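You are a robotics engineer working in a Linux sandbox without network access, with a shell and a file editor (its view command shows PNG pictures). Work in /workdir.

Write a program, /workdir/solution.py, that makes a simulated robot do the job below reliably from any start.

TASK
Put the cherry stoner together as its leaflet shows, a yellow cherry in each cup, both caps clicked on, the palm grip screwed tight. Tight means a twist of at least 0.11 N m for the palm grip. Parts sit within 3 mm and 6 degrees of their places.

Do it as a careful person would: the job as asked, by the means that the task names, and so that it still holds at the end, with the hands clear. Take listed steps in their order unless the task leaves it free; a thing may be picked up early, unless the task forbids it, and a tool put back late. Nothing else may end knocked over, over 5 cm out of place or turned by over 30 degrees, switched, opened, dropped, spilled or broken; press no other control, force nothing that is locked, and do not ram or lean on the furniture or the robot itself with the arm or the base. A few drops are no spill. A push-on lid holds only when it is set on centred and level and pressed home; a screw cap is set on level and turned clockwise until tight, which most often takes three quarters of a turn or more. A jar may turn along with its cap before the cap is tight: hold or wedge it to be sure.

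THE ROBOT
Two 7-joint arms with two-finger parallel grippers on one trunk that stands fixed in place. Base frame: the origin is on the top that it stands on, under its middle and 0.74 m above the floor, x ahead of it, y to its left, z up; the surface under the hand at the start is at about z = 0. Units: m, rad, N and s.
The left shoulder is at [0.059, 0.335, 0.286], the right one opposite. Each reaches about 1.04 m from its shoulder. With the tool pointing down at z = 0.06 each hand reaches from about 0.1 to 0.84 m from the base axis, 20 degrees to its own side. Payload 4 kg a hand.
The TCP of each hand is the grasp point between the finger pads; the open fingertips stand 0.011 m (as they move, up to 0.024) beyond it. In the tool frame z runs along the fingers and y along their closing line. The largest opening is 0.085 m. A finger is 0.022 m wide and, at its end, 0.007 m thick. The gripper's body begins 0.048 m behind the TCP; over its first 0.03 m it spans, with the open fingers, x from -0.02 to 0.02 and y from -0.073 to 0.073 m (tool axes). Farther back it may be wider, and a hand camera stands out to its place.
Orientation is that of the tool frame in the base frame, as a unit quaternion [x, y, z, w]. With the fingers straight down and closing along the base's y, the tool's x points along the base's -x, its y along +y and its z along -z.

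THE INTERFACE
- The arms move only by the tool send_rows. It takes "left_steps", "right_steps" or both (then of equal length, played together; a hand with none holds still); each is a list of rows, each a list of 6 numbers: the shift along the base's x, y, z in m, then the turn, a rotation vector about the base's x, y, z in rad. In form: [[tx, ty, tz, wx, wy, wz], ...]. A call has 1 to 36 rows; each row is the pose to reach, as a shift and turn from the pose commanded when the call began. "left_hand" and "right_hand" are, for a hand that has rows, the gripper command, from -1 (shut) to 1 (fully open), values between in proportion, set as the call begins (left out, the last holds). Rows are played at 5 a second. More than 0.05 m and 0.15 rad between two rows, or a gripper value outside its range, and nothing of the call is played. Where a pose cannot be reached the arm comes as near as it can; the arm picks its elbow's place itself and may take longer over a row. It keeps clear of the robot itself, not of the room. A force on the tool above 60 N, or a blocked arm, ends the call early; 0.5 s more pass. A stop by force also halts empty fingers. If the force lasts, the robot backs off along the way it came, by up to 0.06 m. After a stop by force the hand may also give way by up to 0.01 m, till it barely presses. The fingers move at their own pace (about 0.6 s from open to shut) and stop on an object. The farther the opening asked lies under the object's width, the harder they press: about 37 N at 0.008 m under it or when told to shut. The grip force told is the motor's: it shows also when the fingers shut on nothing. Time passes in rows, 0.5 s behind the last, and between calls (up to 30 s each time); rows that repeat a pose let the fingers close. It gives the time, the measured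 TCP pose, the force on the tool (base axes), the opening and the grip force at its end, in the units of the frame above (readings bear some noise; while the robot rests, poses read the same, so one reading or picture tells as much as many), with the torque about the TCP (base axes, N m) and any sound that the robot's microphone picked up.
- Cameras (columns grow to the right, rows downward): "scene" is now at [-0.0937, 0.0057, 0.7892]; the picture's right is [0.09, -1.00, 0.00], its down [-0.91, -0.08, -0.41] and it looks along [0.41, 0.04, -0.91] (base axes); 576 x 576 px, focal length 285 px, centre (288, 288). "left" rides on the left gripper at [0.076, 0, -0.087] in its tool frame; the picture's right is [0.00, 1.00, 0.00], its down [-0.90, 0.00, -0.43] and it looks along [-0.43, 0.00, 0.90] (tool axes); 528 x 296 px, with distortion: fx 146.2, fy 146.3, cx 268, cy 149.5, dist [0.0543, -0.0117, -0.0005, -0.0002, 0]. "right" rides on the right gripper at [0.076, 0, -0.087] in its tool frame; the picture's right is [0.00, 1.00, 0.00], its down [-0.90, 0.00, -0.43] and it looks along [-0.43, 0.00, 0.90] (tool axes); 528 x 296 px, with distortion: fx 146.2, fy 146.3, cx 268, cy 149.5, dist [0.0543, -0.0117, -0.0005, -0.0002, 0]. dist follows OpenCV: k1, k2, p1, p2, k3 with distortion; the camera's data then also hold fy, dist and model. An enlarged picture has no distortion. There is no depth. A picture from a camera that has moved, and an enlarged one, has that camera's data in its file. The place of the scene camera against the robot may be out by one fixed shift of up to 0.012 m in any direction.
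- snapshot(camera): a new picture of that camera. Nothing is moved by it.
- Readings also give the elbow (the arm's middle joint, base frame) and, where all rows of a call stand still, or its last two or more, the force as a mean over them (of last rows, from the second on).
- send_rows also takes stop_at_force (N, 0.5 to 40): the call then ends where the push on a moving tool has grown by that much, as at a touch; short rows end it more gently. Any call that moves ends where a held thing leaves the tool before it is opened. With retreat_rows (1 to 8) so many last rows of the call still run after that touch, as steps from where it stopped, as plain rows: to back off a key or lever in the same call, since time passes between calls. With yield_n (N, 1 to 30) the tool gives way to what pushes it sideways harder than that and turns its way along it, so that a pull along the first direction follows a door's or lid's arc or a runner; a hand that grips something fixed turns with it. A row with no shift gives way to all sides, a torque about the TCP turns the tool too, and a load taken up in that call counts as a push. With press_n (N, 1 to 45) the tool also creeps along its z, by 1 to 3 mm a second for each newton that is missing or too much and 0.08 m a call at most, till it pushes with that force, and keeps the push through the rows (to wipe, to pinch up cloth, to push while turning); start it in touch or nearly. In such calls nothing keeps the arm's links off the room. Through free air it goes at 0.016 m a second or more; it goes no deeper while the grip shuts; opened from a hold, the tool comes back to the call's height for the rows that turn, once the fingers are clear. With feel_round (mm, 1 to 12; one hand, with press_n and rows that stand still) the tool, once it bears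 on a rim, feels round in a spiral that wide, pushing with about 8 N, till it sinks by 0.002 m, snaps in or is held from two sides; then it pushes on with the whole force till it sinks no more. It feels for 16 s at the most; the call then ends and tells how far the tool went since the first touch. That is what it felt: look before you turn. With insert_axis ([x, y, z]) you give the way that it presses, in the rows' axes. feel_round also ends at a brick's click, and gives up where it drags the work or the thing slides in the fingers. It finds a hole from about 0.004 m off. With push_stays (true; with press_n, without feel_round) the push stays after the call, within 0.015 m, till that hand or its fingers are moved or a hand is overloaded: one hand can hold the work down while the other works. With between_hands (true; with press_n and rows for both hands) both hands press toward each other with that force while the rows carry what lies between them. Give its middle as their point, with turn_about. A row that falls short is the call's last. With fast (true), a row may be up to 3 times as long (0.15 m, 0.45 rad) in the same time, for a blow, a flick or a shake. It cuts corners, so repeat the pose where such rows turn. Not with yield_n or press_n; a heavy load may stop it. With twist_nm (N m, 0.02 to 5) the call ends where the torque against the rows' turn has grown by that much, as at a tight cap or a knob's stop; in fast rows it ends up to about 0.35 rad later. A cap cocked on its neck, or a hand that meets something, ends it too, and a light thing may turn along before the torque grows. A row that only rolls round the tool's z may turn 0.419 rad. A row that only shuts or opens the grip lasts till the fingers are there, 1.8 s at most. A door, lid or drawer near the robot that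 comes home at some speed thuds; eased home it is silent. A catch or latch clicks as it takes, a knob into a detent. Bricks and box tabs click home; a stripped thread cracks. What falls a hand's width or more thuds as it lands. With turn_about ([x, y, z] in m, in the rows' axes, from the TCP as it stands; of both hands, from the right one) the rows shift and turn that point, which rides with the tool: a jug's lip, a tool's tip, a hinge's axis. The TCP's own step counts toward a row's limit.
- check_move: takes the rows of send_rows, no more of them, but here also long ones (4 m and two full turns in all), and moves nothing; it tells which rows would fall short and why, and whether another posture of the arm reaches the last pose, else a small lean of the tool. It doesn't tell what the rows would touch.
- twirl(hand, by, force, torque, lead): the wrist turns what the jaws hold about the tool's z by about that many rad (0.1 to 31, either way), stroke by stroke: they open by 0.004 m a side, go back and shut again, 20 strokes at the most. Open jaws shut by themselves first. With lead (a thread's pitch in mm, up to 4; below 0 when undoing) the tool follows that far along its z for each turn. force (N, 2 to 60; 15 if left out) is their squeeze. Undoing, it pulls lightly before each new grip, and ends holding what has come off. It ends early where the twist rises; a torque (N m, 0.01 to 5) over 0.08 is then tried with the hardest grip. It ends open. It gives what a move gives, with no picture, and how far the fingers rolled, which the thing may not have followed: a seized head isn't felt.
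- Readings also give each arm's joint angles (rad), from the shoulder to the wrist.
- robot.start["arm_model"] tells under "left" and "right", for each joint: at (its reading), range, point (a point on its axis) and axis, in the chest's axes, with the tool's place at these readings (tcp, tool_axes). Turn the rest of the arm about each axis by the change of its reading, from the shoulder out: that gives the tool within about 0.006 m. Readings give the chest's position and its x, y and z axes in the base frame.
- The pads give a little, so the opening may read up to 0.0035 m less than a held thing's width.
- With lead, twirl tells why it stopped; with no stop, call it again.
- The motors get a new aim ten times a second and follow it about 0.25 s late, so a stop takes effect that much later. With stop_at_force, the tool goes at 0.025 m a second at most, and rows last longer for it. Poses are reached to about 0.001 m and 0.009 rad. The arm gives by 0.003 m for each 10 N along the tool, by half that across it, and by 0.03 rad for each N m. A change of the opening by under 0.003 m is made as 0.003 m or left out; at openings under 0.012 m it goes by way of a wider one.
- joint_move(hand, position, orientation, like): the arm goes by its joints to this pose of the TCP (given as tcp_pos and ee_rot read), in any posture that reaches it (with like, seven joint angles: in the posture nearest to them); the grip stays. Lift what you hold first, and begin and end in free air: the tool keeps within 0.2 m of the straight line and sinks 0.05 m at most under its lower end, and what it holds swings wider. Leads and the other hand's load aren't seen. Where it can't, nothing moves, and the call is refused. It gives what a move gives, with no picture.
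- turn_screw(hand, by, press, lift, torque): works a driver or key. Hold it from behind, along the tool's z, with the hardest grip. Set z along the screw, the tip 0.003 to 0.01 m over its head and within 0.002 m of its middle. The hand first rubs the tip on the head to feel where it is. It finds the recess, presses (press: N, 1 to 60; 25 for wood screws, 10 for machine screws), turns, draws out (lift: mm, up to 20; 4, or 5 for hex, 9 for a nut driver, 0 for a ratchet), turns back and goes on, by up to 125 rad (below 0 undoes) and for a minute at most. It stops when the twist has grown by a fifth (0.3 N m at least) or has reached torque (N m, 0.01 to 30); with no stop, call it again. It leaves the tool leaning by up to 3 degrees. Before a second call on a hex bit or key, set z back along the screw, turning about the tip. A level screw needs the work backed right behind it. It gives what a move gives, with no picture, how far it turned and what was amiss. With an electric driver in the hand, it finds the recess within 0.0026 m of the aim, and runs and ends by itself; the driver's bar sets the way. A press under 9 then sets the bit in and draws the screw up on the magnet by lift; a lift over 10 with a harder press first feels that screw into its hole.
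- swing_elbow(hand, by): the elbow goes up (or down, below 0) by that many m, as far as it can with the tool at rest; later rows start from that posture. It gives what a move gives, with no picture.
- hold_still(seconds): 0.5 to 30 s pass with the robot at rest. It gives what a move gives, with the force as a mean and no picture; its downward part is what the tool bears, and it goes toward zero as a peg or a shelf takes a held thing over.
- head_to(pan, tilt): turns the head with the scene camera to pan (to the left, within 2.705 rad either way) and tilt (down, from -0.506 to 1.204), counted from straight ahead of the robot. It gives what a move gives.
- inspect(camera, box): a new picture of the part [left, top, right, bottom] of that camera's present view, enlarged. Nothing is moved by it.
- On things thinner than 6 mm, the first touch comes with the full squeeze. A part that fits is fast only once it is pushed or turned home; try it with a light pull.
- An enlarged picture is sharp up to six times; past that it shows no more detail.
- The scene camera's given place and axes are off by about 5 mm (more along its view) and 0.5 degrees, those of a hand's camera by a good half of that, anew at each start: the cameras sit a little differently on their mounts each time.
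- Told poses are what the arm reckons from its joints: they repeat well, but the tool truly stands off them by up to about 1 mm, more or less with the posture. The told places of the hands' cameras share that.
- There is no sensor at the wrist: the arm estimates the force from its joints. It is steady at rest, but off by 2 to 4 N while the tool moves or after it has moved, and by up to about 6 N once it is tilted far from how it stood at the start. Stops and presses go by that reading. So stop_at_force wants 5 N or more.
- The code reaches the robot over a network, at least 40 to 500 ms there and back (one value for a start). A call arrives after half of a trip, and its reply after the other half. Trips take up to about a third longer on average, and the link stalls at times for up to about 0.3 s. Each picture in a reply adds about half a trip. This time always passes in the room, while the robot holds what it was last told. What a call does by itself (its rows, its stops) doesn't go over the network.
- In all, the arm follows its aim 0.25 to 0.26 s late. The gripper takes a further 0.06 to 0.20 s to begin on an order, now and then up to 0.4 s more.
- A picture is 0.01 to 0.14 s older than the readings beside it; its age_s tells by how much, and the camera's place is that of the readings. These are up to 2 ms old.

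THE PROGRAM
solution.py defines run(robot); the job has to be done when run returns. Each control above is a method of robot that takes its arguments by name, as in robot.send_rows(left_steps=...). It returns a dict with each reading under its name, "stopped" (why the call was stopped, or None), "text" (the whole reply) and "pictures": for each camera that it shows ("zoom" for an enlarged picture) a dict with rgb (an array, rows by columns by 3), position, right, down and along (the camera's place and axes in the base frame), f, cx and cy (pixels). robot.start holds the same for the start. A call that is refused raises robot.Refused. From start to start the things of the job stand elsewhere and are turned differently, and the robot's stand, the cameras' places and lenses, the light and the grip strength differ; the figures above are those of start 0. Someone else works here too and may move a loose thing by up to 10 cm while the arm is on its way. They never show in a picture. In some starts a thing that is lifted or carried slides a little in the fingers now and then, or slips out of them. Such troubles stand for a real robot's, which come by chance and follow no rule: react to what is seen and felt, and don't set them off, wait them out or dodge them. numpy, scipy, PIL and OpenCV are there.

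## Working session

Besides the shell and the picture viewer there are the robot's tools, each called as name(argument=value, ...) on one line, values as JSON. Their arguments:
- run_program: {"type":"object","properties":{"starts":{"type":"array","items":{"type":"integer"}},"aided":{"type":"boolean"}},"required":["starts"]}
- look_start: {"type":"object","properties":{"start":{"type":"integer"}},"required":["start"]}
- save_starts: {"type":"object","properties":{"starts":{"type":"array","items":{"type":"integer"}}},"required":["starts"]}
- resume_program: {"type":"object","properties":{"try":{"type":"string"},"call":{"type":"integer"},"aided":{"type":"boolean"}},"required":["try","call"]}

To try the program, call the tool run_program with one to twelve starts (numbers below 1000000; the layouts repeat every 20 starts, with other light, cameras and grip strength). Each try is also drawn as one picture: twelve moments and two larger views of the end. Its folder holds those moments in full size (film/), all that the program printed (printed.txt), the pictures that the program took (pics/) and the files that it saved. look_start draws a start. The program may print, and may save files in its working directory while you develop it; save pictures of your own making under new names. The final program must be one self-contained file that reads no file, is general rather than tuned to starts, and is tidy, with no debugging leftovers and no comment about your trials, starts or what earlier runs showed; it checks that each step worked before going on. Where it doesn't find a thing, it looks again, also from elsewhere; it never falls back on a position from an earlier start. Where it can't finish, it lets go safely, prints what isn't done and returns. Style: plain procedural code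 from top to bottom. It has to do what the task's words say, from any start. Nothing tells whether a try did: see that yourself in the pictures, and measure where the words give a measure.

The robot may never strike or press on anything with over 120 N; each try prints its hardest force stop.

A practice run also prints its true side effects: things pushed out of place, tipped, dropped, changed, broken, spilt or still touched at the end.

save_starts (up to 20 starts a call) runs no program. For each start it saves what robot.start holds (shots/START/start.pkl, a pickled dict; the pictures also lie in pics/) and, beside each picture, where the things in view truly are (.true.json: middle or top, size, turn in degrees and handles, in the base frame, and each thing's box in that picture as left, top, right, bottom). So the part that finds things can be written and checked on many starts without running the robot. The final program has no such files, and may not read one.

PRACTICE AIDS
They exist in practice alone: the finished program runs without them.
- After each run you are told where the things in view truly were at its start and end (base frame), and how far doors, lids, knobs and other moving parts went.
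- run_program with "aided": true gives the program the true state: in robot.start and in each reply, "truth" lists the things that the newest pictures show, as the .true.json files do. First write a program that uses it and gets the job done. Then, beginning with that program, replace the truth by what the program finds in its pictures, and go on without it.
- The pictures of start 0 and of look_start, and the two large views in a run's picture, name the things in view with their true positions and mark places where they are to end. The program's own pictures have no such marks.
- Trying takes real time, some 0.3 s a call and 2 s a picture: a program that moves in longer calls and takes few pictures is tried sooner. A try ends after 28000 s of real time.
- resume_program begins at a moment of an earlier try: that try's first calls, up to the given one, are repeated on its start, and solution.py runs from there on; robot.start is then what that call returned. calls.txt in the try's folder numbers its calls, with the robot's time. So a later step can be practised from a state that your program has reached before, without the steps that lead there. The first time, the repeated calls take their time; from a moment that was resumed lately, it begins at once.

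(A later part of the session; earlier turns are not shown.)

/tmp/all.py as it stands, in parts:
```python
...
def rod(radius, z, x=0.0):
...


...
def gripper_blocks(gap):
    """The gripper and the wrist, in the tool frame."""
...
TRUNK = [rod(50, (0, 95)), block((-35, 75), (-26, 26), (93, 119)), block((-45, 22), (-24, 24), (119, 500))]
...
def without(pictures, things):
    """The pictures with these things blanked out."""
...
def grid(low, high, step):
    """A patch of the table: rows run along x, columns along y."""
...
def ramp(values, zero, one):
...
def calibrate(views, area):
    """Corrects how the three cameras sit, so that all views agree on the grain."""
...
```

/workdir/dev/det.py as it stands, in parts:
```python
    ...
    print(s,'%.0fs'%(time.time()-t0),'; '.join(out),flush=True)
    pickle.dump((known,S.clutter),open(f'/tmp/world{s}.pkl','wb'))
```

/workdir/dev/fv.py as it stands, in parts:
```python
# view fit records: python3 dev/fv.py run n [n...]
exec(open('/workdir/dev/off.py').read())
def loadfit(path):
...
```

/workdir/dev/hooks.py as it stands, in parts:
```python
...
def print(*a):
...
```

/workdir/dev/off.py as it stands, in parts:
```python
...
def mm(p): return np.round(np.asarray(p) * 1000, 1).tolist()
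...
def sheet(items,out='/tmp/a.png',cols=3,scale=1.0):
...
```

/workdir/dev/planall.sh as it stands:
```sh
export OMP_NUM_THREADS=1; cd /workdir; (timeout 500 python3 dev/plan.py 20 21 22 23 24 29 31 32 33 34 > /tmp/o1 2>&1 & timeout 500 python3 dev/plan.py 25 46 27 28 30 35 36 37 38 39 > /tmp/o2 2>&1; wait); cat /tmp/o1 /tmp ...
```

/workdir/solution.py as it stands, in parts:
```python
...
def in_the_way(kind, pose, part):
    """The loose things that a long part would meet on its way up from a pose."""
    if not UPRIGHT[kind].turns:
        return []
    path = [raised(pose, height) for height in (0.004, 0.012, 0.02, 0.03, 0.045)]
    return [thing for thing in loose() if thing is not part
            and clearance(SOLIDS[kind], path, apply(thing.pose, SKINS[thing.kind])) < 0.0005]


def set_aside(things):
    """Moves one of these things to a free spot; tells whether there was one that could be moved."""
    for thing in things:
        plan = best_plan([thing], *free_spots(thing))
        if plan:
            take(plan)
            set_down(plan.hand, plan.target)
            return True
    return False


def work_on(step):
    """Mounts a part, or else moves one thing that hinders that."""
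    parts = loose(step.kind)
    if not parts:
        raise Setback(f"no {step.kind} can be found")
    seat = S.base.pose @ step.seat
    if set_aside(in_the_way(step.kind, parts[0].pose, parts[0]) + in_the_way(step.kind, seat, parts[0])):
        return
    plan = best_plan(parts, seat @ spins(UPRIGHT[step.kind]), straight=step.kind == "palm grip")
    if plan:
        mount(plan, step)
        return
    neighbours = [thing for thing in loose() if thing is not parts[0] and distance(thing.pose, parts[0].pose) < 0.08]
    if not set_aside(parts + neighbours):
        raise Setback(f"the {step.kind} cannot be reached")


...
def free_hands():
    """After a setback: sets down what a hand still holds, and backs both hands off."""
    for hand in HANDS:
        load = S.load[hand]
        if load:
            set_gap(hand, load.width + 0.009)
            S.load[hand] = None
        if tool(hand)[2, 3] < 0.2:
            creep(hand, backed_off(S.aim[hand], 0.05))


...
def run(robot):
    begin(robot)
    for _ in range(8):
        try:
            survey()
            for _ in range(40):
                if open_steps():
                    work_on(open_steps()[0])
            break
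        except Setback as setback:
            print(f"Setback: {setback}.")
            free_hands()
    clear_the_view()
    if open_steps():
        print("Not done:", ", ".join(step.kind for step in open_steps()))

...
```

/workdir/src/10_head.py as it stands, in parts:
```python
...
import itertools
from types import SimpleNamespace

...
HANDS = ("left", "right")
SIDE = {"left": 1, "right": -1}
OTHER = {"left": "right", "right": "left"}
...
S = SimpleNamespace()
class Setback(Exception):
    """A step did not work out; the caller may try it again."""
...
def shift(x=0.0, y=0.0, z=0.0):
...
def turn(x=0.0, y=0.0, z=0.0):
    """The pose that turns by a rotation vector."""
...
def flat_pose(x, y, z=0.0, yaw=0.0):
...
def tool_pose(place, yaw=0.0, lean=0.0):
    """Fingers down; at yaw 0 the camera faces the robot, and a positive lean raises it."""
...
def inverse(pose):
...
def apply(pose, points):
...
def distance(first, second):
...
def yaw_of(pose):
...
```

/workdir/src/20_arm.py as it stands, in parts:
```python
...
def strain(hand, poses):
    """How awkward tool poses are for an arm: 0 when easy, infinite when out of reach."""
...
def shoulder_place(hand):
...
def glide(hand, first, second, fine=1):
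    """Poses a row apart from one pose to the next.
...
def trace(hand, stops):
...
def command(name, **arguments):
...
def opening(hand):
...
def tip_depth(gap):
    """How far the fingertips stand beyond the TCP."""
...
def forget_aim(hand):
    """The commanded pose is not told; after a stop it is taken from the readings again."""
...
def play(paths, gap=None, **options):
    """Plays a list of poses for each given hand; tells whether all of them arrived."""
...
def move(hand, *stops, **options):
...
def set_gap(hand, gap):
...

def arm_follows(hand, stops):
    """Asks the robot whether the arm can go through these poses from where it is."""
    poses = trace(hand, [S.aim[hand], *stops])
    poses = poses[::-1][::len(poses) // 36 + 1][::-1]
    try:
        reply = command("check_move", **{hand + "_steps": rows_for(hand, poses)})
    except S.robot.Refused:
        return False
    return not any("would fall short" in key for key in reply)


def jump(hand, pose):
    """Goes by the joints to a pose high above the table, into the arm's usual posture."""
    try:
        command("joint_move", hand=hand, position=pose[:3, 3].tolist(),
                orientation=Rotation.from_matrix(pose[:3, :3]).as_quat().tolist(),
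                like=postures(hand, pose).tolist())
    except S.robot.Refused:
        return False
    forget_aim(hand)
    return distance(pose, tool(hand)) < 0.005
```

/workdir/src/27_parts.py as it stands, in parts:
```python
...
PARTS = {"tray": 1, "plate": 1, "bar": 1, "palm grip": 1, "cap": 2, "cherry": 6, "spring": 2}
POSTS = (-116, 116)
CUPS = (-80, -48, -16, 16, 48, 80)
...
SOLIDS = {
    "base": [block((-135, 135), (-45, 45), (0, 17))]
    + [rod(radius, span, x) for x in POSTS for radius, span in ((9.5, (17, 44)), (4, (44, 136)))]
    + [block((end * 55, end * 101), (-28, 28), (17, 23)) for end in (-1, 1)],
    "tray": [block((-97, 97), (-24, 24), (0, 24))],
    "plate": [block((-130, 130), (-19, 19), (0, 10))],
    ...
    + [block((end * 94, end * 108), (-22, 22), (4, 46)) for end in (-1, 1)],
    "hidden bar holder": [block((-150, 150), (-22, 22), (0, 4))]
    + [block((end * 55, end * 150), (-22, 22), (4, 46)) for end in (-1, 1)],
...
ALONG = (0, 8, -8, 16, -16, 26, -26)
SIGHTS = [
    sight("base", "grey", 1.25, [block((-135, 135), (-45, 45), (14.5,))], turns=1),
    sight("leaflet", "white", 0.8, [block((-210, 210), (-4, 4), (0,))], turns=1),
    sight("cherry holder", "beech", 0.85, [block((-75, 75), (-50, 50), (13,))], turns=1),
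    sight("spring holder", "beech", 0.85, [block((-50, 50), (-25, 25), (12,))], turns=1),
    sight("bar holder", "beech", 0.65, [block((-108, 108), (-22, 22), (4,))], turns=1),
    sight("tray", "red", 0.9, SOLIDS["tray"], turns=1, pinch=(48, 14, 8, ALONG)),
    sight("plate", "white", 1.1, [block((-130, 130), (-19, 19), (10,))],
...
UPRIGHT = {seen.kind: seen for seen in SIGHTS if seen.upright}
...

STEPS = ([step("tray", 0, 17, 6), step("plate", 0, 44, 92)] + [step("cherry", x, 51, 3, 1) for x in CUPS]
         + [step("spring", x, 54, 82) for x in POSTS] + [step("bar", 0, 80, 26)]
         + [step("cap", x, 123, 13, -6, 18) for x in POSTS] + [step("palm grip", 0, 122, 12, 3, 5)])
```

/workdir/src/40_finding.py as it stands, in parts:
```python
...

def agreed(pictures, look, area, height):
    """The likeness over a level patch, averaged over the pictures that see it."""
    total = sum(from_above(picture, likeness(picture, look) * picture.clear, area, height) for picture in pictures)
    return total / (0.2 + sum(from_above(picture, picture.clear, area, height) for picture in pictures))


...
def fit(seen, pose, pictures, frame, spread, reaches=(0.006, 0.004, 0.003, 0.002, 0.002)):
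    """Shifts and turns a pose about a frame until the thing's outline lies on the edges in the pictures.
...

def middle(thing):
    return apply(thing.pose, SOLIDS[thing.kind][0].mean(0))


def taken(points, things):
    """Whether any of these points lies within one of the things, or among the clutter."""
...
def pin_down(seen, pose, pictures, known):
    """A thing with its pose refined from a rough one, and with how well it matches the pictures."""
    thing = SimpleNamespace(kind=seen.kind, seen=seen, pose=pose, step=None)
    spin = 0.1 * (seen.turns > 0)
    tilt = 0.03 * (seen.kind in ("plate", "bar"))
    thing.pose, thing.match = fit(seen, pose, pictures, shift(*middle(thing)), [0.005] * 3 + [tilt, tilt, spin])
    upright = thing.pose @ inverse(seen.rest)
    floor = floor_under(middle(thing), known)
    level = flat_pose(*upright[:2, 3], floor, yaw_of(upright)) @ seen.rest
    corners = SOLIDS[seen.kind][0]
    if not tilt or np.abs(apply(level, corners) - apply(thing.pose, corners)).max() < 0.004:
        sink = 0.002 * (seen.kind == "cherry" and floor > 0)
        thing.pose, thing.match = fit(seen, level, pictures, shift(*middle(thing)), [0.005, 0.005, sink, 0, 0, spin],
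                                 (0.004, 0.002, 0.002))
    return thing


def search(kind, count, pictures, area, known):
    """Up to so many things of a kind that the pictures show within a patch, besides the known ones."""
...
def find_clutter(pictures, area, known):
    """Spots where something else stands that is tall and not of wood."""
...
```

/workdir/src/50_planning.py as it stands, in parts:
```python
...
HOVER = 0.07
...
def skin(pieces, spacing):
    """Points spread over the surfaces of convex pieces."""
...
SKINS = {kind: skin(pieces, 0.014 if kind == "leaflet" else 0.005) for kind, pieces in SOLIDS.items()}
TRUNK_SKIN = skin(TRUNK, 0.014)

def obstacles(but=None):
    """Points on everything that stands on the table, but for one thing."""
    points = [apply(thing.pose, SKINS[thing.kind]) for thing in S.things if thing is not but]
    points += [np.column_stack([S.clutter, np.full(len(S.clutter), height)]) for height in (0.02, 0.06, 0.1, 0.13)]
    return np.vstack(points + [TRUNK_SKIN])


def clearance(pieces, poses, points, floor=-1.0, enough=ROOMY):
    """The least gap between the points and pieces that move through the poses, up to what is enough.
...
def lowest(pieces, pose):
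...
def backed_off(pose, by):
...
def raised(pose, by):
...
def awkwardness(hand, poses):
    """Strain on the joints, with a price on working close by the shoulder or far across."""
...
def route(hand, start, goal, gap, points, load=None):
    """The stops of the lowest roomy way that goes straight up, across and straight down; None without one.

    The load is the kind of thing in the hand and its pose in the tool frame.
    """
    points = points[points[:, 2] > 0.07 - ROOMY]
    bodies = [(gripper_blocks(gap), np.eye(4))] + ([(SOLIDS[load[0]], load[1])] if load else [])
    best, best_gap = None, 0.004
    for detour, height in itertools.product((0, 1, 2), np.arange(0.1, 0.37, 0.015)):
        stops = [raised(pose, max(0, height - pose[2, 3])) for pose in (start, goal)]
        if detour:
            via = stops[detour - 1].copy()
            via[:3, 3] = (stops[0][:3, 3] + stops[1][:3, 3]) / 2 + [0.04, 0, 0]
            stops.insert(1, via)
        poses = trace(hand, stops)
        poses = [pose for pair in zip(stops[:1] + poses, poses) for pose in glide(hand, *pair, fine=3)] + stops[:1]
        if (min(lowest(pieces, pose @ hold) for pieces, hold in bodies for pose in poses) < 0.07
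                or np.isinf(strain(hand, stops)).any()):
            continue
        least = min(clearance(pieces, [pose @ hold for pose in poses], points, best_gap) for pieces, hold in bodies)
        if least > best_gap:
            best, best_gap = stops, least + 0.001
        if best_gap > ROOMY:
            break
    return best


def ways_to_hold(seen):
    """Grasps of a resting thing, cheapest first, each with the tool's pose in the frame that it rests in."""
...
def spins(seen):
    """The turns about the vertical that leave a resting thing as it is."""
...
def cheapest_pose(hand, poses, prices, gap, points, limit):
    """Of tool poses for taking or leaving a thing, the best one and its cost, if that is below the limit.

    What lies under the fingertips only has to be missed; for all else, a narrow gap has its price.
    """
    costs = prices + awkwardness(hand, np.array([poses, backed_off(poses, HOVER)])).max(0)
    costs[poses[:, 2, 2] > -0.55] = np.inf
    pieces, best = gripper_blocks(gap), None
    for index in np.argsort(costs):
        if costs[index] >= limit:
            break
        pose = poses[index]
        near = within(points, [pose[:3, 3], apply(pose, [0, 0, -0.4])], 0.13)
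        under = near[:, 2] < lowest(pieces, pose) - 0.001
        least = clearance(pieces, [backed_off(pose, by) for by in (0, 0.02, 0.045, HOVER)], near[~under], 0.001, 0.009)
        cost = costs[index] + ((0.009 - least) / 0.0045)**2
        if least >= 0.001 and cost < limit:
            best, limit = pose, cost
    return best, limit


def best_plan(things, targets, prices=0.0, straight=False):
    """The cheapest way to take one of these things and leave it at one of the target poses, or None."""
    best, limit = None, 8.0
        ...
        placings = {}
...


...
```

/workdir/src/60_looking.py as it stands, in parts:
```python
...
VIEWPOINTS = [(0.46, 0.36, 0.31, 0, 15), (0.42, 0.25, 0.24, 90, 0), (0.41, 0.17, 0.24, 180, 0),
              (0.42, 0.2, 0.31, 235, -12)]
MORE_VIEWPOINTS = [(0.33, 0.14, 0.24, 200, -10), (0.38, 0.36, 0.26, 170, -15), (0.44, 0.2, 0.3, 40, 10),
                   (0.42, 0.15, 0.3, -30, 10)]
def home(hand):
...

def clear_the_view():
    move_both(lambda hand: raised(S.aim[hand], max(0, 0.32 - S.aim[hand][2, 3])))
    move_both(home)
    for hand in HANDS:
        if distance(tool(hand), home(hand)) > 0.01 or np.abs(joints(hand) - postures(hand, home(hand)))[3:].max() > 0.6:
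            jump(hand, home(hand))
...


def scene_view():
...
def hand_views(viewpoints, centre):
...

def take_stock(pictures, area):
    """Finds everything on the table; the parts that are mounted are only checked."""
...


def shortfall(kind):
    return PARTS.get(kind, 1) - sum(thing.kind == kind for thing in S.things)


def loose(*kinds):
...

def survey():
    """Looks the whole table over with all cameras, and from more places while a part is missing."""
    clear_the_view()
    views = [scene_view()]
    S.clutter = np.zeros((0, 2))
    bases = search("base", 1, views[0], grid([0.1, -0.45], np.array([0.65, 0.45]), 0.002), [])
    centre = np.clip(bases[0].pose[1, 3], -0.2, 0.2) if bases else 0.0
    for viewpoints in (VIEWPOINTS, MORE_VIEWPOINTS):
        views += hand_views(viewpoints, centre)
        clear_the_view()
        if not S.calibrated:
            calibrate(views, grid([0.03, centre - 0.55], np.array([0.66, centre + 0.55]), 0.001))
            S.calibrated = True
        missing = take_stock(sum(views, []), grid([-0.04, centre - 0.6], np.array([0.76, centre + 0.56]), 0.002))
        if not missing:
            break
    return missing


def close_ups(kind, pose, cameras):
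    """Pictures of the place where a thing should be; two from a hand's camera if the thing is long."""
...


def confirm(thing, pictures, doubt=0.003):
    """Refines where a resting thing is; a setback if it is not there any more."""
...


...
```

```bash
cd /workdir; cp -r src /tmp/src_old; python3 - <<'E'
import re
def sub(p,a,b):
    s=open(p).read(); assert a in s,(p,a); open(p,'w').write(s.replace(a,b))
def cut(p,a,b,new):
    s=open(p).read(); i=s.index(a); j=s.index(b,i) if b else len(s); open(p,'w').write(s[:i]+new+s[j:])
cut('src/20_arm.py','def arm_follows','def jump','')
P='src/50_planning.py'
sub(P,'TRUNK_SKIN = skin(TRUNK, 0.014)','''ROBOT_SKIN = skin(TRUNK + [rod(66, (0, 700)) + [*shoulder_place(hand), 0] for hand in HANDS], 0.014)
NO_POINTS = np.zeros((0, 3))''')
sub(P,'return np.vstack(points + [TRUNK_SKIN])','''return np.vstack(points + [ROBOT_SKIN])


def gripper_skin(pose, gap):
    return apply(pose, skin(gripper_blocks(gap), 0.008))''')
sub(P,'''                or np.isinf(strain(hand, stops)).any()):''','''                or np.isinf(strain(hand, stops[height <= start[2, 3]:])).any()):''')
sub(P,'best, best_gap = None, 0.004','best, best_gap = None, 0.0005')
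sub(P,'''    costs[poses[:, 2, 2] > -0.55] = np.inf
''','''    costs[poses[:, 2, 2] > -0.55] = np.inf
    for pose in S.shunned[hand]:
        costs += 1.5 * (np.abs(poses - pose) < [0.4, 0.4, 0.4, 0.02]).all((1, 2))
''')
cut(P,'def best_plan',None,'''def best_plan(things, targets, prices=0.0, hands=HANDS, straight=False, beside=NO_POINTS):
    """The cheapest way to take one of these things and leave it at one of the target poses, or None.

    A straight grasp does not lean; the points beside are in the way only while the thing is taken.
    """
    best, limit = None, 8.0
    for thing, hand in sorted(itertools.product(things, hands),
                              key=lambda pair: awkwardness(pair[1], tool_pose(middle(pair[0]), SIDE[pair[1]] * 2.0))):
        points = obstacles(but=thing)
        around = np.vstack([points, beside])
        resting = thing.pose @ inverse(thing.seen.rest) @ spins(thing.seen)
        placings = {}
        for way in ways_to_hold(thing.seen):
            cost = way.cost + 0.1 * (hand != S.busy_hand)
            if cost >= limit or straight and way.lean:
                continue
            pick, cost = cheapest_pose(hand, resting @ way.pose, cost, way.gap, around, limit)
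            if pick is None:
                continue
            if way.style not in placings:
                places = np.array(targets) @ inverse(way.hold)
                placings[way.style] = cheapest_pose(hand, places, prices + 0.15 * (1 - places[:, 0, 0]),
                                                    way.width + 0.009, points, limit)
            place, price = placings[way.style]
            if place is not None and cost + price < limit:
                limit = cost + price - 0.05
                best = SimpleNamespace(thing=thing, hand=hand, way=way, cost=cost + price, place=place,
                                       grasp=inverse(thing.pose) @ pick, offer=None)
        if limit < 0.7:
            break
    return best


def plan_handover(bar, targets):
    """A plan for one hand to take over a lying bar upright, with the other hand's plan to offer it."""
    plans = []
    for giver in HANDS:
        slant = turn(z=np.pi * (giver == "right")) @ turn(x=np.pi / 4) @ shift(z=-0.036)
        meetings = np.array([shift(*place) @ slant
                             for place in itertools.product((0.3, 0.34, 0.38), (-0.04, 0, 0.04), (0.24, 0.28, 0.32))])
        prices = np.min([awkwardness(OTHER[giver], backed_off(meetings @ tool_pose([0, 0, 0.05], yaw), HOVER))
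                         for yaw in (0, np.pi)], axis=0)
        offer = best_plan([bar], meetings, prices, [giver], straight=True)
        if offer:
            offered = resting_as(UPRIGHT["bar"], offer.place @ offer.way.hold)
            plan = best_plan([offered], targets, 0.0, [OTHER[giver]], True, gripper_skin(offer.place, offer.way.gap))
            if plan:
                plan.thing, plan.offer, plan.cost = bar, offer, plan.cost + offer.cost
                plans.append(plan)
    return min(plans, key=lambda plan: plan.cost, default=None)


def plan_mounting(parts, step):
    """The best plan to bring one of these parts to a step's seat, or None."""
    targets = S.base.pose @ step.seat @ spins(UPRIGHT[step.kind])
    if step.kind == "bar" and not parts[0].seen.upright:
        return plan_handover(parts[0], targets)
    return best_plan(parts, targets, straight=step.kind == "palm grip")


def free_spots(thing):
    """Poses with room around them in which a thing can rest as it did, each with a price, best first."""
    if thing.seen is UPRIGHT["bar"]:
        return [(0.0, raised(holder.pose, 0.01)) for holder in S.things if "bar holder" in holder.kind]
    area = grid([0.12, S.base.pose[1, 3] - 0.38], np.array([0.62, S.base.pose[1, 3] + 0.38]), 0.004)
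    cells = ((obstacles(but=thing)[:, :2] - area.low) / area.step).round().astype(int)
    free = np.ones(area.shape, bool)
    free[tuple(cells[((cells >= 0) & (cells < area.shape)).all(1)].T)] = False
    room = ndimage.distance_transform_edt(np.pad(free, 1))[1:-1, 1:-1] * area.step
    outline = apply(thing.seen.rest, SKINS[thing.kind])[::7]
    turns = [turn(z=yaw) for yaw in np.arange(max(1, 12 * thing.seen.turns)) * np.pi / 12]
    spots = []
    for cell, spin in itertools.product(np.argwhere(room[::4, ::4] > 0.02) * 4, turns):
        place = area.low + area.step * cell
        spare = ndimage.map_coordinates(room, (apply(spin, outline)[:, :2] / area.step + cell).T, order=0).min()
        if spare > 0.012:
            nearest = min(np.linalg.norm(place - shoulder_place(hand)) for hand in HANDS)
            price = (2 * ramp(spare, 0.045, 0.012) + np.linalg.norm(place - thing.pose[:2, 3])
                     + 20 * max(0, 0.3 - nearest) + 5 * max(0, 0.22 - place[0]))
            spots.append((price, shift(*place) @ spin @ thing.seen.rest))
    return sorted(spots, key=lambda spot: spot[0])[:400]


def with_spins(seen, spots):
    """The poses and prices of spots, in all the turns that make no difference to the thing."""
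    poses = np.vstack([pose @ inverse(seen.rest) @ spins(seen) @ seen.rest for _, pose in spots])
    return poses, np.repeat([price for price, _ in spots], len(spins(seen)))


''')
F='src/40_finding.py'
sub(F,'''def middle(thing):''','''def resting_as(seen, pose):
    """A thing on the table; its step is set once it is mounted, and it is fast once it needs no more work."""
    return SimpleNamespace(kind=seen.kind, seen=seen, pose=pose, step=None, fast=False)


def middle(thing):''')
sub(F,'thing = SimpleNamespace(kind=seen.kind, seen=seen, pose=pose, step=None)','thing = resting_as(seen, pose)')
sub(F,'''                                 (0.004, 0.002, 0.002))''','''                                      (0.004, 0.002, 0.002))''')
R='src/27_parts.py'
sub(R,'step("cherry", x, 51, 3, 1)','step("cherry", x, 51, 12, 1, 6)')
sub(R,'step("palm grip", 0, 122, 12, 3, 5)','step("palm grip", 0, 122, 12, 3, 6)')
sub(R,'''turns=1, pinch=(48, 14, 8, ALONG))''','''turns=1, floors=(0.0, 0.017), pinch=(48, 14, 8, ALONG))''')

L='src/60_looking.py'
cut(L,'def take_stock','def shortfall','''def find_base(pictures, area, mounted):
    """The base, where it was or else wherever it is now; a setback without it."""
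    if mounted:
        try:
            confirm(S.base, without(pictures, mounted))
            return
        except Setback:
            pass
    bases = search("base", 1, pictures, area, [])
    if not bases:
        raise Setback("the base cannot be found")
    S.base = bases[0]
    yaw = S.base_yaw + (yaw_of(S.base.pose) - S.base_yaw + np.pi / 2) % np.pi - np.pi / 2
    S.base.pose, S.base_yaw = flat_pose(*S.base.pose[:2, 3], 0, yaw), yaw


def take_stock(pictures, area, mounted):
    """Finds everything on the table, and checks the mounted parts that no long part covers."""
    S.clutter = np.zeros((0, 2))
    find_base(pictures, area, mounted)
    for thing in mounted:
        thing.pose = S.base.pose @ thing.step.seat
    S.things = [S.base]
    for thing in mounted:
        above = [other for other in mounted if other.pose[2, 3] > thing.pose[2, 3]]
        if thing.kind in FASTENED or any(other.seen.turns for other in above) or in_place(thing, without(pictures, above)):
            S.things.append(thing)
    for kind in ("tray", "plate", "leaflet", "bar", "cherry holder", "spring holder", "bar holder",
                 "palm grip", "cap", "cherry", "spring"):
        if kind == "cherry holder":
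            S.clutter = find_clutter(pictures, area, S.things)
        bars = [bar for bar in loose("bar") if bar.seen.upright]
        if kind == "bar holder" and bars:
            S.things.append(SimpleNamespace(kind="hidden bar holder", step=None,
                                            pose=flat_pose(*bars[0].pose[:2, 3], 0, yaw_of(bars[0].pose))))
        elif shortfall(kind):
            S.things += search(kind, shortfall(kind), pictures, area, S.things)
    for step in open_steps():
        thing = resting_as(UPRIGHT[step.kind], S.base.pose @ step.seat)
        if shortfall(step.kind) and step.kind == S.last_kind and in_place(thing, pictures):
            count_as_mounted(thing, step)


def count_as_mounted(thing, step):
    thing.seen, thing.pose, thing.step = UPRIGHT[thing.kind], S.base.pose @ step.seat, step
    thing.fast = thing.fast or thing.kind not in FASTENED
    if not any(other is thing for other in S.things):
        S.things.append(thing)


def open_steps():
    return [step for step in STEPS if not any(thing.step is step for thing in S.things)]


''')
cut(L,'def survey','def close_ups','''def survey():
    """Looks the whole table over with all cameras, and from more places while a part is missing."""
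    mounted = [thing for thing in S.things if thing.step]
    clear_the_view()
    views = [scene_view()]
    S.clutter = np.zeros((0, 2))
    bases = search("base", 1, views[0], grid([0.1, -0.45], np.array([0.65, 0.45]), 0.002), [])
    centre = np.clip(bases[0].pose[1, 3], -0.2, 0.2) if bases else 0.0
    for viewpoints in (VIEWPOINTS, MORE_VIEWPOINTS):
        views += hand_views(viewpoints, centre)
        clear_the_view()
        if not S.calibrated:
            calibrate(views, grid([0.03, centre - 0.55], np.array([0.66, centre + 0.55]), 0.001))
            S.calibrated = True
        take_stock(sum(views, []), grid([-0.04, centre - 0.6], np.array([0.76, centre + 0.56]), 0.002), mounted)
        if not any(shortfall(kind) for kind in PARTS):
            break


''')
cut(L,'def confirm',None,'''def confirm(thing, pictures, spread=(0.003, 0.003, 0, 0, 0, 0.03)):
    """Refines where a thing is; a setback if it is not there any more."""
    frame = thing.pose @ inverse(thing.seen.rest)
    frame[:3, 3] = middle(thing)
    pose, match = fit(thing.seen, thing.pose, pictures, frame, spread * np.r_[[1] * 5, thing.seen.turns > 0])
    if match < 0.3 or distance(pose, thing.pose) > 0.007:
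        raise Setback(f"the {thing.kind} is not where it was")
    thing.pose = pose


def sight_base(camera):
    """The base's pose as a camera sees it from where it is; a setback if the base is not in its place."""
    base = copy.copy(S.base)
    covering = [thing for thing in S.things if thing.step] + [load.thing for load in S.load.values() if load]
    confirm(base, without(close_ups("base", base.pose, [camera]), covering), (0.0015, 0.0015, 0, 0, 0, 0.03))
    return base.pose


def displacement(kind, first, second):
    """How far apart two poses of a thing are, at its farthest corner."""
    corners = SOLIDS[kind][0]
    return np.linalg.norm(apply(first, corners) - apply(second, corners), axis=1).max()


def in_place(thing, pictures):
    """Whether the pictures show a part in the seat where it is thought to be."""
    pose, match = fit(thing.seen, thing.pose, pictures, thing.pose, [0.002] * 3 + [0, 0.02 * (thing.seen.turns > 0), 0])
    return match > 0.3 and displacement(thing.kind, pose, thing.pose) < 0.004


''')
sub(R,'''POSTS = (-116, 116)''','''FASTENED = ("cap", "palm grip")
POSTS = (-116, 116)''')
E
cat > src/70_handling.py <<'E'
# ---------------------------------------------------------------- handling

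TOUCH = 8.0
TIGHT = 0.3

# Where a part is tried when it does not go in: mm along it and across it, and degrees of turn.
NUDGES = [(0, 0, 0), (2, 0, 0), (-2, 0, 0), (0, 2, 0), (0, -2, 0), (0, 0, 0.8), (0, 0, -0.8),
          (2, 2, 0), (-2, -2, 0), (2, -2, 0), (-2, 2, 0)]


def creep(hand, *stops, force=TOUCH):
    """Moves slowly and stops at a touch; tells whether the hand arrived."""
    return move(hand, *stops, stop_at_force=force)


def feel(hand, goal):
    """Moves very slowly and stops at a light touch."""
    count = int(distance(S.aim[hand], goal) / 0.0015) + 1
    play({hand: glide(hand, S.aim[hand], goal, fine=count)}, stop_at_force=6.0)


def heard(sound):
    return sound in str(S.reading.get("heard"))


def travel(hand, goal, gap):
    """Brings a hand over the table to a pose; the other hand makes way first, unless it holds something."""
    other, load = OTHER[hand], S.load[hand]
    if S.busy_hand == other and not S.load[other]:
        go_home(other)
    S.busy_hand = hand
    points = obstacles(but=load and load.thing)
    if S.load[other]:
        points = np.vstack([points, gripper_skin(tool(other), opening(other))])
    stops = route(hand, S.aim[hand], goal, gap, points, load and (load.thing.kind, load.hold))
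    if stops is None:
        raise Setback("there is no clear way for the hand")
    poses = trace(hand, [S.aim[hand], stops[0]]) + stops[:1] * 2 + trace(hand, stops) + stops[-1:]
    arrived = play({hand: poses}, gap=None if load else gap)
    if not arrived and not S.reading["stopped"]:
        arrived = jump(hand, stops[-1])
    if arrived and distance(goal, stops[-1]) > 0.001:
        arrived = creep(hand, goal)
    if load:
        check_grip(hand)
    if not arrived:
        raise Setback("the hand did not get through")


def go_home(hand):
    travel(hand, home(hand), 0.085)
    S.busy_hand = None


def squeezed_gap(kind, width):
    """The opening asked for when gripping; a cherry is only squeezed a little."""
    return width - 0.005 if kind == "cherry" else 0.0


def has_something(hand):
    load = S.load[hand]
    return load is not None and opening(hand) > squeezed_gap(load.thing.kind, load.width) + 0.0008


def check_grip(hand):
    load = S.load[hand]
    if not has_something(hand) or abs(opening(hand) - load.width + 0.0015) > 0.004:
        raise Setback(f"the {load.thing.kind} is not properly in the fingers")


def reach_for(plan, spread=(0.003, 0.003, 0, 0, 0, 0.03)):
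    """Brings the open fingers round a thing, making sure on the way that it is still there."""
    hand, thing = plan.hand, plan.thing
    S.last_try = hand, thing.pose @ plan.grasp
    travel(hand, backed_off(thing.pose @ plan.grasp, HOVER), plan.way.gap)
    confirm(thing, close_ups(thing.kind, thing.pose, [hand]), spread)
    pick = thing.pose @ plan.grasp
    if not creep(hand, backed_off(pick, HOVER - 0.01), pick):
        raise Setback(f"the fingers met something on their way to the {thing.kind}")
    confirm(copy.copy(thing), close_ups(thing.kind, thing.pose, [hand]), spread)


def grip(plan):
    """Shuts the fingers, which centre the thing between them; they open again if they have missed it."""
    hand, thing, way = plan.hand, plan.thing, plan.way
    miss = (inverse(tool(hand)) @ thing.pose @ plan.grasp)[:3, 3] * [1, 0, 1]
    set_gap(hand, squeezed_gap(thing.kind, way.width))
    S.load[hand] = SimpleNamespace(thing=thing, hold=shift(*miss) @ way.hold, width=way.width)
    try:
        check_grip(hand)
    except Setback:
        let_go(hand)
        raise


def take(plan):
    reach_for(plan)
    grip(plan)
    pick = S.aim[plan.hand]
    arrived = creep(plan.hand, raised(pick, 0.025), raised(backed_off(pick, HOVER - 0.025), 0.025), force=15)
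    check_grip(plan.hand)
    if not arrived:
        raise Setback(f"the {plan.thing.kind} did not come up")


def take_over(plan):
    """One hand offers a lying part in the air, and the other one takes it upright."""
    giver, thing = plan.offer.hand, plan.thing
    take(plan.offer)
    travel(giver, plan.offer.place, plan.offer.way.width)
    look_at_load(giver)
    offered = copy.copy(plan)
    offered.thing = resting_as(UPRIGHT[thing.kind], thing.pose)
    reach_for(offered, (0.003, 0.003, 0.0015, 0, 0.005, 0.03))
    grip(offered)
    S.load[plan.hand].thing, thing.seen = thing, offered.thing.seen
    let_go(giver)
    go_home(giver)


def look_at_load(hand):
    """Measures how the thing sits in the fingers; tells whether it has slid or swung in them."""
    check_grip(hand)
    load = S.load[hand]
    kind, frame = load.thing.kind, tool(hand) @ shift(z=0.015)
    load.thing.pose = expected = tool(hand) @ load.hold
    if kind == "cherry":
        return False
    seen = UPRIGHT[kind] if expected[2, 2] > 0.9 else load.thing.seen
    spread = [0.002, 0.0005, 0.004, 0, 0.01 if kind in FASTENED else 0.05, 0]
    pose, match = fit(seen, expected, close_ups(kind, expected, [hand, "scene"]), frame, spread,
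                      (0.008, 0.006, 0.004, 0.003, 0.002, 0.002))
    if match < 0.25:
        raise Setback(f"the {kind} cannot be made out in the fingers")
    slide = inverse(frame) @ pose @ inverse(expected) @ frame
    slide[1, 3] = 0
    pose = frame @ slide @ inverse(frame) @ expected
    if displacement(kind, pose, expected) < 0.0035:
        return False
    load.thing.pose, load.hold = pose, inverse(tool(hand)) @ pose
    return True


def let_go(hand):
    load = S.load[hand]
    set_gap(hand, max(opening(hand), load.width + 0.009))
    S.load[hand] = None
    if not creep(hand, backed_off(S.aim[hand], HOVER)):
        raise Setback(f"the fingers did not come free of the {load.thing.kind}")


def set_down(hand, place):
    """Leaves the held thing on the table, with the tool at this pose."""
    load = S.load[hand]
    S.last_try = hand, place
    travel(hand, raised(place, HOVER), load.width)
    if creep(hand, raised(place, 0.009)):
        feel(hand, place)
    load.thing.pose = place @ load.hold
    let_go(hand)


def insert(hand, step, spin, base):
    """Brings the held part down into its seat, spun about the vertical as given."""
    load = S.load[hand]
    seat = base @ step.seat @ spin
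    clear = step.entry + 0.009

    def above(height):
        return raised(seat, height) @ inverse(load.hold)

    def height():
        return (tool(hand) @ load.hold)[2, 3] - seat[2, 3]

    S.last_try = hand, above(0)
    travel(hand, above(max(step.entry + 0.025, 0.16 - seat[2, 3] if step.kind == "tray" else 0.05)), load.width)
    look_at_load(hand)
    if UPRIGHT[step.kind].turns:
        sight_base("scene")
    else:
        base = sight_base(hand)
    for x, y, yaw in NUDGES:
        seat = base @ step.seat @ spin @ flat_pose(x / 1000, y / 1000, 0, np.radians(yaw))
        if not creep(hand, above(clear + 0.004), above(clear)):
            raise Setback(f"the {step.kind} met something above its seat")
        if look_at_load(hand):
            creep(hand, above(clear))
        feel(hand, above(max(step.entry - 0.01, step.rest)))
        if height() < step.entry - 0.0025 and not (step.entry > 0.02 and look_at_load(hand)):
            if height() > step.rest + 0.001:
                creep(hand, above(step.rest), force=step.force)
            if height() < max(step.rest, 0) + 0.008:
                return
        creep(hand, raised(S.aim[hand], clear + 0.004 - height()), force=15)
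        look_at_load(hand)
    raise Setback(f"the {step.kind} does not go into its seat")


def screw_down(hand, thing):
    """Turns the palm grip until the twist rises, and once more to be sure; tells whether it is tight."""
    for _ in range(6):
        reply = command("twirl", hand=hand, by=16, torque=TIGHT, lead=1.0)
        forget_aim(hand)
        S.rolled += reply["fingers rolled"]
        if reply["stopped"] and reply["fingers rolled"] < 0.3:
            return S.rolled > 15
    return False


def mount(plan, step):
    """Takes a part and puts it in its seat; the hand sights the base first if the part would hide it."""
    hand, thing = plan.hand, plan.thing
    spin = turn(z=yaw_of(inverse(S.base.pose) @ plan.place @ plan.way.hold))
    base, S.last_kind, S.rolled = S.base.pose, step.kind, 0.0
    if UPRIGHT[step.kind].turns:
        S.last_try = hand, plan.place
        travel(hand, raised(plan.place, 0.16 - step.seat[2, 3]), plan.way.gap)
        base = sight_base(hand)
    take_over(plan) if plan.offer else take(plan)
    insert(hand, step, spin, base)
    thing.fast = screw_down(hand, thing) if step.kind == "palm grip" else step.kind == "cap" and heard("snap")
    thing.seen, thing.pose = UPRIGHT[thing.kind], S.base.pose @ step.seat
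    let_go(hand)
    if not thing.fast and not in_place(thing, close_ups(thing.kind, thing.pose, [hand, "scene"])):
        raise Setback(f"the {thing.kind} is not in its seat")
    count_as_mounted(thing, step)


def fasten(thing):
    """Screws the palm grip further, or pushes on a cap with the shut fingertips until it snaps or stands firm."""
    plan = best_plan([thing], thing.pose @ spins(thing.seen), straight=True)
    if not plan:
        raise Setback(f"the {thing.kind} cannot be reached")
    hand = plan.hand
    if thing.kind == "palm grip":
        reach_for(plan)
        grip(plan)
        thing.fast = screw_down(hand, thing)
        let_go(hand)
    else:
        pose = thing.pose @ plan.grasp
        pose[:3, 3] = apply(thing.pose, [0, 0, 0.02 + tip_depth(0)])
        S.last_try = hand, pose
        travel(hand, raised(pose, 0.05), 0.0)
        sight_base(hand)
        stopped = not creep(hand, raised(pose, -0.009), force=25)
        thing.fast = heard("snap") or stopped and abs(tool(hand)[2, 3] - pose[2, 3] + 0.002) < 0.002
        creep(hand, raised(pose, 0.05))
    if not thing.fast:
        raise Setback(f"the {thing.kind} is not fast")


E
cat > src/80_job.py <<'E'
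# ---------------------------------------------------------------- the job

def in_the_way(kind, pose, part):
    """The loose things that a long part would meet on its way up from a pose."""
    if not UPRIGHT[kind].turns:
        return []
    path = [raised(pose, height) for height in (0.004, 0.012, 0.02, 0.03, 0.045)]
    return [thing for thing in loose() if thing is not part
            and clearance(SOLIDS[kind], path, apply(thing.pose, SKINS[thing.kind])) < 0.0005]


def set_aside(things, step):
    """Moves one of these things to a free spot; tells whether there was one that could be moved.

    The part for the step only goes to a spot from which it can be mounted.
    """
    for thing in things:
        spots = free_spots(thing)
        if thing.kind == step.kind:
            spots = (spot for spot in spots[::7] if plan_mounting([resting_as(thing.seen, spot[1])], step))
        spots = list(itertools.islice(spots, 8 if thing.kind == step.kind else 60))
        plan = spots and best_plan([thing], *with_spins(thing.seen, spots))
        if plan:
            take(plan)
            set_down(plan.hand, plan.place)
            confirm(thing, close_ups(thing.kind, thing.pose, [plan.hand]))
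            return True
    return False


def work_on(step):
    """Mounts a part, or else moves one thing that hinders that."""
    parts = loose(step.kind)
    if not parts:
        raise Setback(f"no {step.kind} can be found")
    seat = S.base.pose @ step.seat
    if set_aside(in_the_way(step.kind, parts[0].pose, parts[0]) + in_the_way(step.kind, seat, parts[0]), step):
        return
    plan = plan_mounting(parts, step)
    if plan:
        mount(plan, step)
        return
    neighbours = [thing for thing in loose() if thing is not parts[0] and distance(thing.pose, parts[0].pose) < 0.08]
    if not set_aside(parts + neighbours, step):
        raise Setback(f"the {step.kind} cannot be reached")


def not_fast():
    return [thing for thing in S.things if thing.step and not thing.fast]


def put_away(hand):
    """Sets the held thing down on a free spot or, failing that, on whatever is under it."""
    load = S.load[hand]
    spots = free_spots(load.thing)[:60]
    if spots:
        poses, prices = with_spins(load.thing.seen, spots)
        place, _ = cheapest_pose(hand, poses @ inverse(load.hold), prices, load.width + 0.009,
                                 obstacles(but=load.thing), 8.0)
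        with suppress(Setback):
            if place is not None:
                set_down(hand, place)
    if has_something(hand):
        creep(hand, raised(S.aim[hand], -lowest(SOLIDS[load.thing.kind], S.aim[hand] @ load.hold)))


def free_hands():
    """After a setback: sets down what a hand still holds, and backs both hands off."""
    for hand in HANDS:
        if has_something(hand):
            put_away(hand)
        if S.load[hand]:
            with suppress(Setback):
                let_go(hand)
        elif tool(hand)[2, 3] < 0.2:
            creep(hand, backed_off(S.aim[hand], 0.05))


def begin(robot):
    S.robot, S.reading, S.lens = robot, robot.start, robot.start["pictures"]
    S.mount = {camera: np.eye(4) for camera in S.lens}
    S.wood = {camera: np.array([4.9, 0.27, 0.55]) for camera in S.lens}
    S.aim, S.aim_count, S.load = {}, {}, dict.fromkeys(HANDS)
    S.shunned = {hand: [] for hand in HANDS}
    S.things, S.base_yaw, S.calibrated = [], np.pi / 2, False
    S.busy_hand = S.last_try = S.last_kind = None
    for hand in HANDS:
        forget_aim(hand)


def run(robot):
    begin(robot)
    for _ in range(10):
        try:
            S.last_try = None
            survey()
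            for _ in range(40):
                if not_fast():
                    fasten(not_fast()[0])
                elif open_steps():
                    work_on(open_steps()[0])
            break
        except Setback as setback:
            print(f"Setback: {setback}.")
            if S.last_try:
                S.shunned[S.last_try[0]].append(S.last_try[1])
            free_hands()
    clear_the_view()
    undone = [thing.kind for thing in not_fast()] + [step.kind for step in open_steps()]
    if undone:
        print("Not done:", ", ".join(undone))
E
python3 - <<'E'
def sub(p,a,b):
    s=open(p).read(); assert a in s,(p,a); open(p,'w').write(s.replace(a,b))
sub('/workdir/src/10_head.py','from types import','from contextlib import suppress\nfrom types import')
sub('/workdir/src/60_looking.py','''        try:
            confirm(S.base, without(pictures, mounted))
            return
        except Setback:
            pass
''','''        with suppress(Setback):
            confirm(S.base, without(pictures, mounted))
            return
''')
sub('/workdir/src/60_looking.py','''def clear_the_view():
''','''def clear_the_view():
    if S.busy_hand:
        with suppress(Setback):
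            go_home(S.busy_hand)
''')
E
cat > dev/plan.py <<'E'
exec(open('/workdir/dev/off.py').read())
def tool(h): return shift(9,9,9)
def desc(p):
    return '%s %s c%.1f%s%s'%(p.thing.kind[:3],p.hand[0],p.cost,' L%d'%p.way.lean if p.way.lean else '',' n' if p.way.gap-p.way.width<.01 else '')
f=lambda r:'NONE' if r is None else '%d%s'%(100*min(q[2,3] for q in r),'v'*(len(r)-2))
def go(p,place,entry,extra=NO_POINTS):
    h=p.hand; pick=p.thing.pose@p.grasp; cur=S.at[h] if S.busy_hand==h else home(h); r0=''
    if S.busy_hand==OTHER[h] and not len(extra):
        r0=f(route(OTHER[h],S.at[OTHER[h]],home(OTHER[h]),0.085,obstacles())); r0=' home'+r0 if r0=='NONE' else ''
    r1=route(h,cur,backed_off(pick,HOVER),p.way.gap,np.vstack([obstacles(),extra]))
    r2=route(h,raised(backed_off(pick,HOVER-0.025),0.025) if not len(extra) else pick,raised(place,entry),p.way.width,obstacles(p.thing),(p.thing.kind,p.way.hold))
    S.at[h]=backed_off(place,HOVER); S.busy_hand=h; p.thing.pose=place@p.way.hold
    out.append(desc(p)+r0+' '+f(r1)+'/'+f(r2))
def take(p): S.p=p
def set_down(h,t): go(S.p,t,HOVER); out[-1]='ASIDE '+out[-1]+'@%d,%d'%tuple(t[:2,3]*1000)
def confirm(*a): pass
def close_ups(*a): pass
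def mount(p,step):
    extra=NO_POINTS
    if p.offer:
        go(p.offer,p.offer.place,0); out[-1]='OFFER %s %s %s'%(out[-1],p.offer.way.style,mm(p.offer.place[:3,3]).__repr__().replace(' ',''))+' taker %s cams %d %d'%(p.way.style,np.sign(p.offer.place[0,0]),np.sign((p.thing.pose@p.grasp)[0,0])); extra=gripper_skin(p.offer.place,0.012)
    go(p,p.place,max(step.entry + 0.025, 0.16 - step.seat[2, 3] if step.kind == "tray" else 0.05),extra); count_as_mounted(p.thing,step)
for s in map(int,sys.argv[1:]):
    S.things,S.clutter=pickle.load(open(f'/tmp/world{s}.pkl','rb')); S.base=S.things[0]; S.busy_hand=None; S.at={}; out=[]; t0=time.time(); S.shunned={h:[] for h in HANDS}
    for t in S.things:
        t.seen=[q for q in SIGHTS if q.kind==t.kind and q.upright==t.seen.upright][0]; t.fast=False
    for bar in loose('bar'):
        if bar.seen.upright: S.things.append(SimpleNamespace(kind="hidden bar holder", step=None,pose=flat_pose(*bar.pose[:2, 3], 0, yaw_of(bar.pose))))
    for i in range(24):
        if not open_steps(): break
        st=open_steps()[0]
        try: work_on(st)
        except Setback as e:
            out.append(str(e).upper()); S.things.append(SimpleNamespace(kind=st.kind,step=st,pose=S.base.pose@st.seat))
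    print(s,'%.0fs'%(time.time()-t0),'; '.join(o for o in out if 'c0.' not in o and 'c1.' not in o or 'ASIDE' in o or 'NONE' in o or 'OFFER' in o or 'v' in o)[:700],flush=True)
E
time sh dev/planall.sh
```

```text
Traceback (most recent call last):
  File "/workdir/dev/plan.py", line 32, in <module>
    try: work_on(st)
         ~~~~~~~^^^^
  File "all.py", line 1503, in work_on
  File "/workdir/dev/plan.py", line 22, in mount
    go(p,p.place,max(step.entry + 0.025, 0.16 - step.seat[2, 3] if step.kind == "tray" else 0.05),extra); count_as_mounted(p.thing,step)
    ~~^^^^^^^^^^^^^^^^^^^^^^^^^^^^^^^^^^^^^^^^^^^^^^^^^^^^^^^^^^^^^^^^^^^^^^^^^^^^^^^^^^^^^^^^^^^^^^^^^^
  File "/workdir/dev/plan.py", line 10, in go
    r1=route(h,cur,backed_off(pick,HOVER),p.way.gap,np.vstack([obstacles(),extra]))
  File "all.py", line 902, in route
TypeError: slice indices must be integers or None or have an __index__ method
Traceback (most recent call last):
  File "/workdir/dev/plan.py", line 32, in <module>
    try: work_on(st)
         ~~~~~~~^^^^
  File "all.py", line 1503, in work_on
  File "/workdir/dev/plan.py", line 22, in mount
    go(p,p.place,max(step.entry + 0.025, 0.16 - step.seat[2, 3] if step.kind == "tray" else 0.05),extra); count_as_mounted(p.thing,step)
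    ~~^^^^^^^^^^^^^^^^^^^^^^^^^^^^^^^^^^^^^^^^^^^^^^^^^^^^^^^^^^^^^^^^^^^^^^^^^^^^^^^^^^^^^^^^^^^^^^^^^^
  File "/workdir/dev/plan.py", line 10, in go
    r1=route(h,cur,backed_off(pick,HOVER),p.way.gap,np.vstack([obstacles(),extra]))
  File "all.py", line 902, in route
TypeError: slice indices must be integers or None or have an __index__ method
real	0m0.703s
user	0m1.089s
sys	0m0.124s
```

```bash
cd /workdir; python3 - <<'E'
def sub(p,a,b):
    s=open(p).read(); assert a in s,(p,a); open(p,'w').write(s.replace(a,b))
sub('/workdir/src/50_planning.py','''np.isinf(strain(hand, stops[height <= start[2, 3]:])).any()):''','''any(np.isinf(strain(hand, stop)) for stop in stops if stop[2, 3] < height + 0.001)):''')
E
time sh dev/planall.sh
```

```text
20 3s ASIDE che r c0.6 14/19@552,-304; ASIDE che l c0.7 11/19@440,191
21 3s ASIDE che r c0.7 10/19@472,-271; spr l c4.2 L35 n 10/14
22 11s THE PLATE CANNOT BE REACHED
23 29s ASIDE che r c0.7 11/19@456,143; THE CHERRY CANNOT BE REACHED
24 6s che l c2.0 L-35 17/19; OFFER bar l c2.7 16/14 (-32, 0, 3.141592653589793) [348.0,-28.0,252.0] taker (-16, 0, 0) cams 1 1; bar r c3.6 30/18
29 7s che r c1.1 L-24 20/35v
31 3s ASIDE spr l c0.6 11/22@424,176; pla l c2.0 L12 n 19/17
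32 7s ASIDE che r c0.5 14/19@520,-287
33 6s 
34 7s ASIDE spr l c0.7 13/22@424,239
25 2s ASIDE che r c0.6 14/19@520,-303
46 3s ASIDE che l c1.5 L-45 16/11@438,407; pla r c2.6 L24 10/13
27 3s 
28 3s ASIDE che l c0.3 10/19@440,206; ASIDE pal l c1.2 L12 14/11@229,-64
30 4s ASIDE che r c0.6 13/13@328,-57
35 2s ASIDE che l c0.6 11/14@408,256
36 4s ASIDE bar l c1.9 10/19@510,260; OFFER bar l c0.1 10/11 (32, 0, 3.141592653589793) [412.0,52.0,332.0] taker (16, 0, 0) cams 1 1; ASIDE pal l c1.2 L-12 10/11@234,-79
37 11s ASIDE che l c0.6 11/14@504,206; THE CAP CANNOT BE REACHED
38 5s ASIDE che l c0.6 10/19@344,159; ASIDE spr l c0.6 17/17@376,223; pla l c2.1 n 17/17; OFFER bar r c1.4 14/10 (32, 0, 0) [348.0,28.0,332.0] taker (-16, 0, 0) cams 1 1; bar l c2.4 33/18
39 5s ASIDE bar l c1.6 10/19@510,360; OFFER bar l c0.0 16/13 (32, 0, 3.141592653589793) [412.0,52.0,332.0] taker (16, 0, 0) cams 1 1
real	1m22.706s
user	2m5.684s
sys	0m0.115s
```

```bash
cd /workdir; cat > /tmp/p.py <<'E'
exec(open('/workdir/dev/off.py').read())
items=[]
for s in (22,23,37):
    S.things,S.clutter=pickle.load(open(f'/tmp/world{s}.pkl','rb'))
    print(s,[(t.kind,[int(v) for v in mm(t.pose[:2,3])],int(np.degrees(yaw_of(t.pose)))) for t in S.things])
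    im=np.full((800,1200,3),255,np.uint8)
    P=lambda q:np.column_stack([600-1000*q[:,1],720-1000*q[:,0]]).round().astype(np.int32)
    for t in S.things:
        for q in SOLIDS[t.kind]: cv2.polylines(im,[cv2.convexHull(P(apply(t.pose,q)))],True,(200,0,0) if t.kind in PARTS else (0,0,0),2)
    for q in P(np.vstack([ROBOT_SKIN[:,:2],S.clutter])): cv2.circle(im,tuple(map(int,q)),2,(0,0,255),-1)
    items.append((s,im))
sheet(items,cols=3,scale=0.5)
E
python3 /tmp/p.py
```

```text
22 [('base', [357, -19], 89), ('tray', [463, 222], 87), ('plate', [277, -2], 89), ('leaflet', [557, -19], 89), ('bar', [454, -66], 89), ('cherry holder', [318, 241], 89), ('spring holder', [427, -269], 89), ('palm grip', [322, -206], 0), ('cap', [505, 32], 0), ('cap', [130, -169], 0), ('cherry', [405, 307], 0), ('cherry', [395, 354], 0), ('cherry', [398, 264], 0), ('cherry', [159, -94], 0), ('cherry', [138, 269], 0), ('cherry', [121, 94], 0), ('spring', [332, -358], 0), ('spring', [242, -209], 0)]
23 [('base', [358, -20], 90), ('tray', [479, 284], 110), ('plate', [254, -19], 90), ('leaflet', [557, -19], 90), ('bar', [508, -49], 88), ('cherry holder', [318, 240], 89), ('spring holder', [429, -269], 90), ('palm grip', [110, -205], 0), ('cap', [506, -270], 0), ('cap', [218, -226], 0), ('cherry', [170, 113], 0), ('cherry', [265, 81], 0), ('cherry', [222, 325], 0), ('cherry', [301, -5], 0), ('cherry', [172, 24], 0), ('cherry', [68, 64], 0), ('spring', [373, -274], 0), ('spring', [214, -2], 0)]
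37 [('base', [357, -21], 89), ('tray', [494, 275], 94), ('plate', [262, -96], 90), ('leaflet', [555, -47], 89), ('bar', [455, 14], 98), ('cherry holder', [318, 238], 90), ('spring holder', [428, -269], 90), ('palm grip', [197, -138], 0), ('cap', [268, -381], 0), ('cap', [475, -144], 0), ('cherry', [375, 342], 0), ('cherry', [406, 216], 0), ('cherry', [190, 351], 0), ('cherry', [195, -54], 0), ('cherry', [221, 153], 0), ('cherry', [276, -101], 0), ('spring', [518, -160], 0), ('spring', [202, -293], 0)]
```

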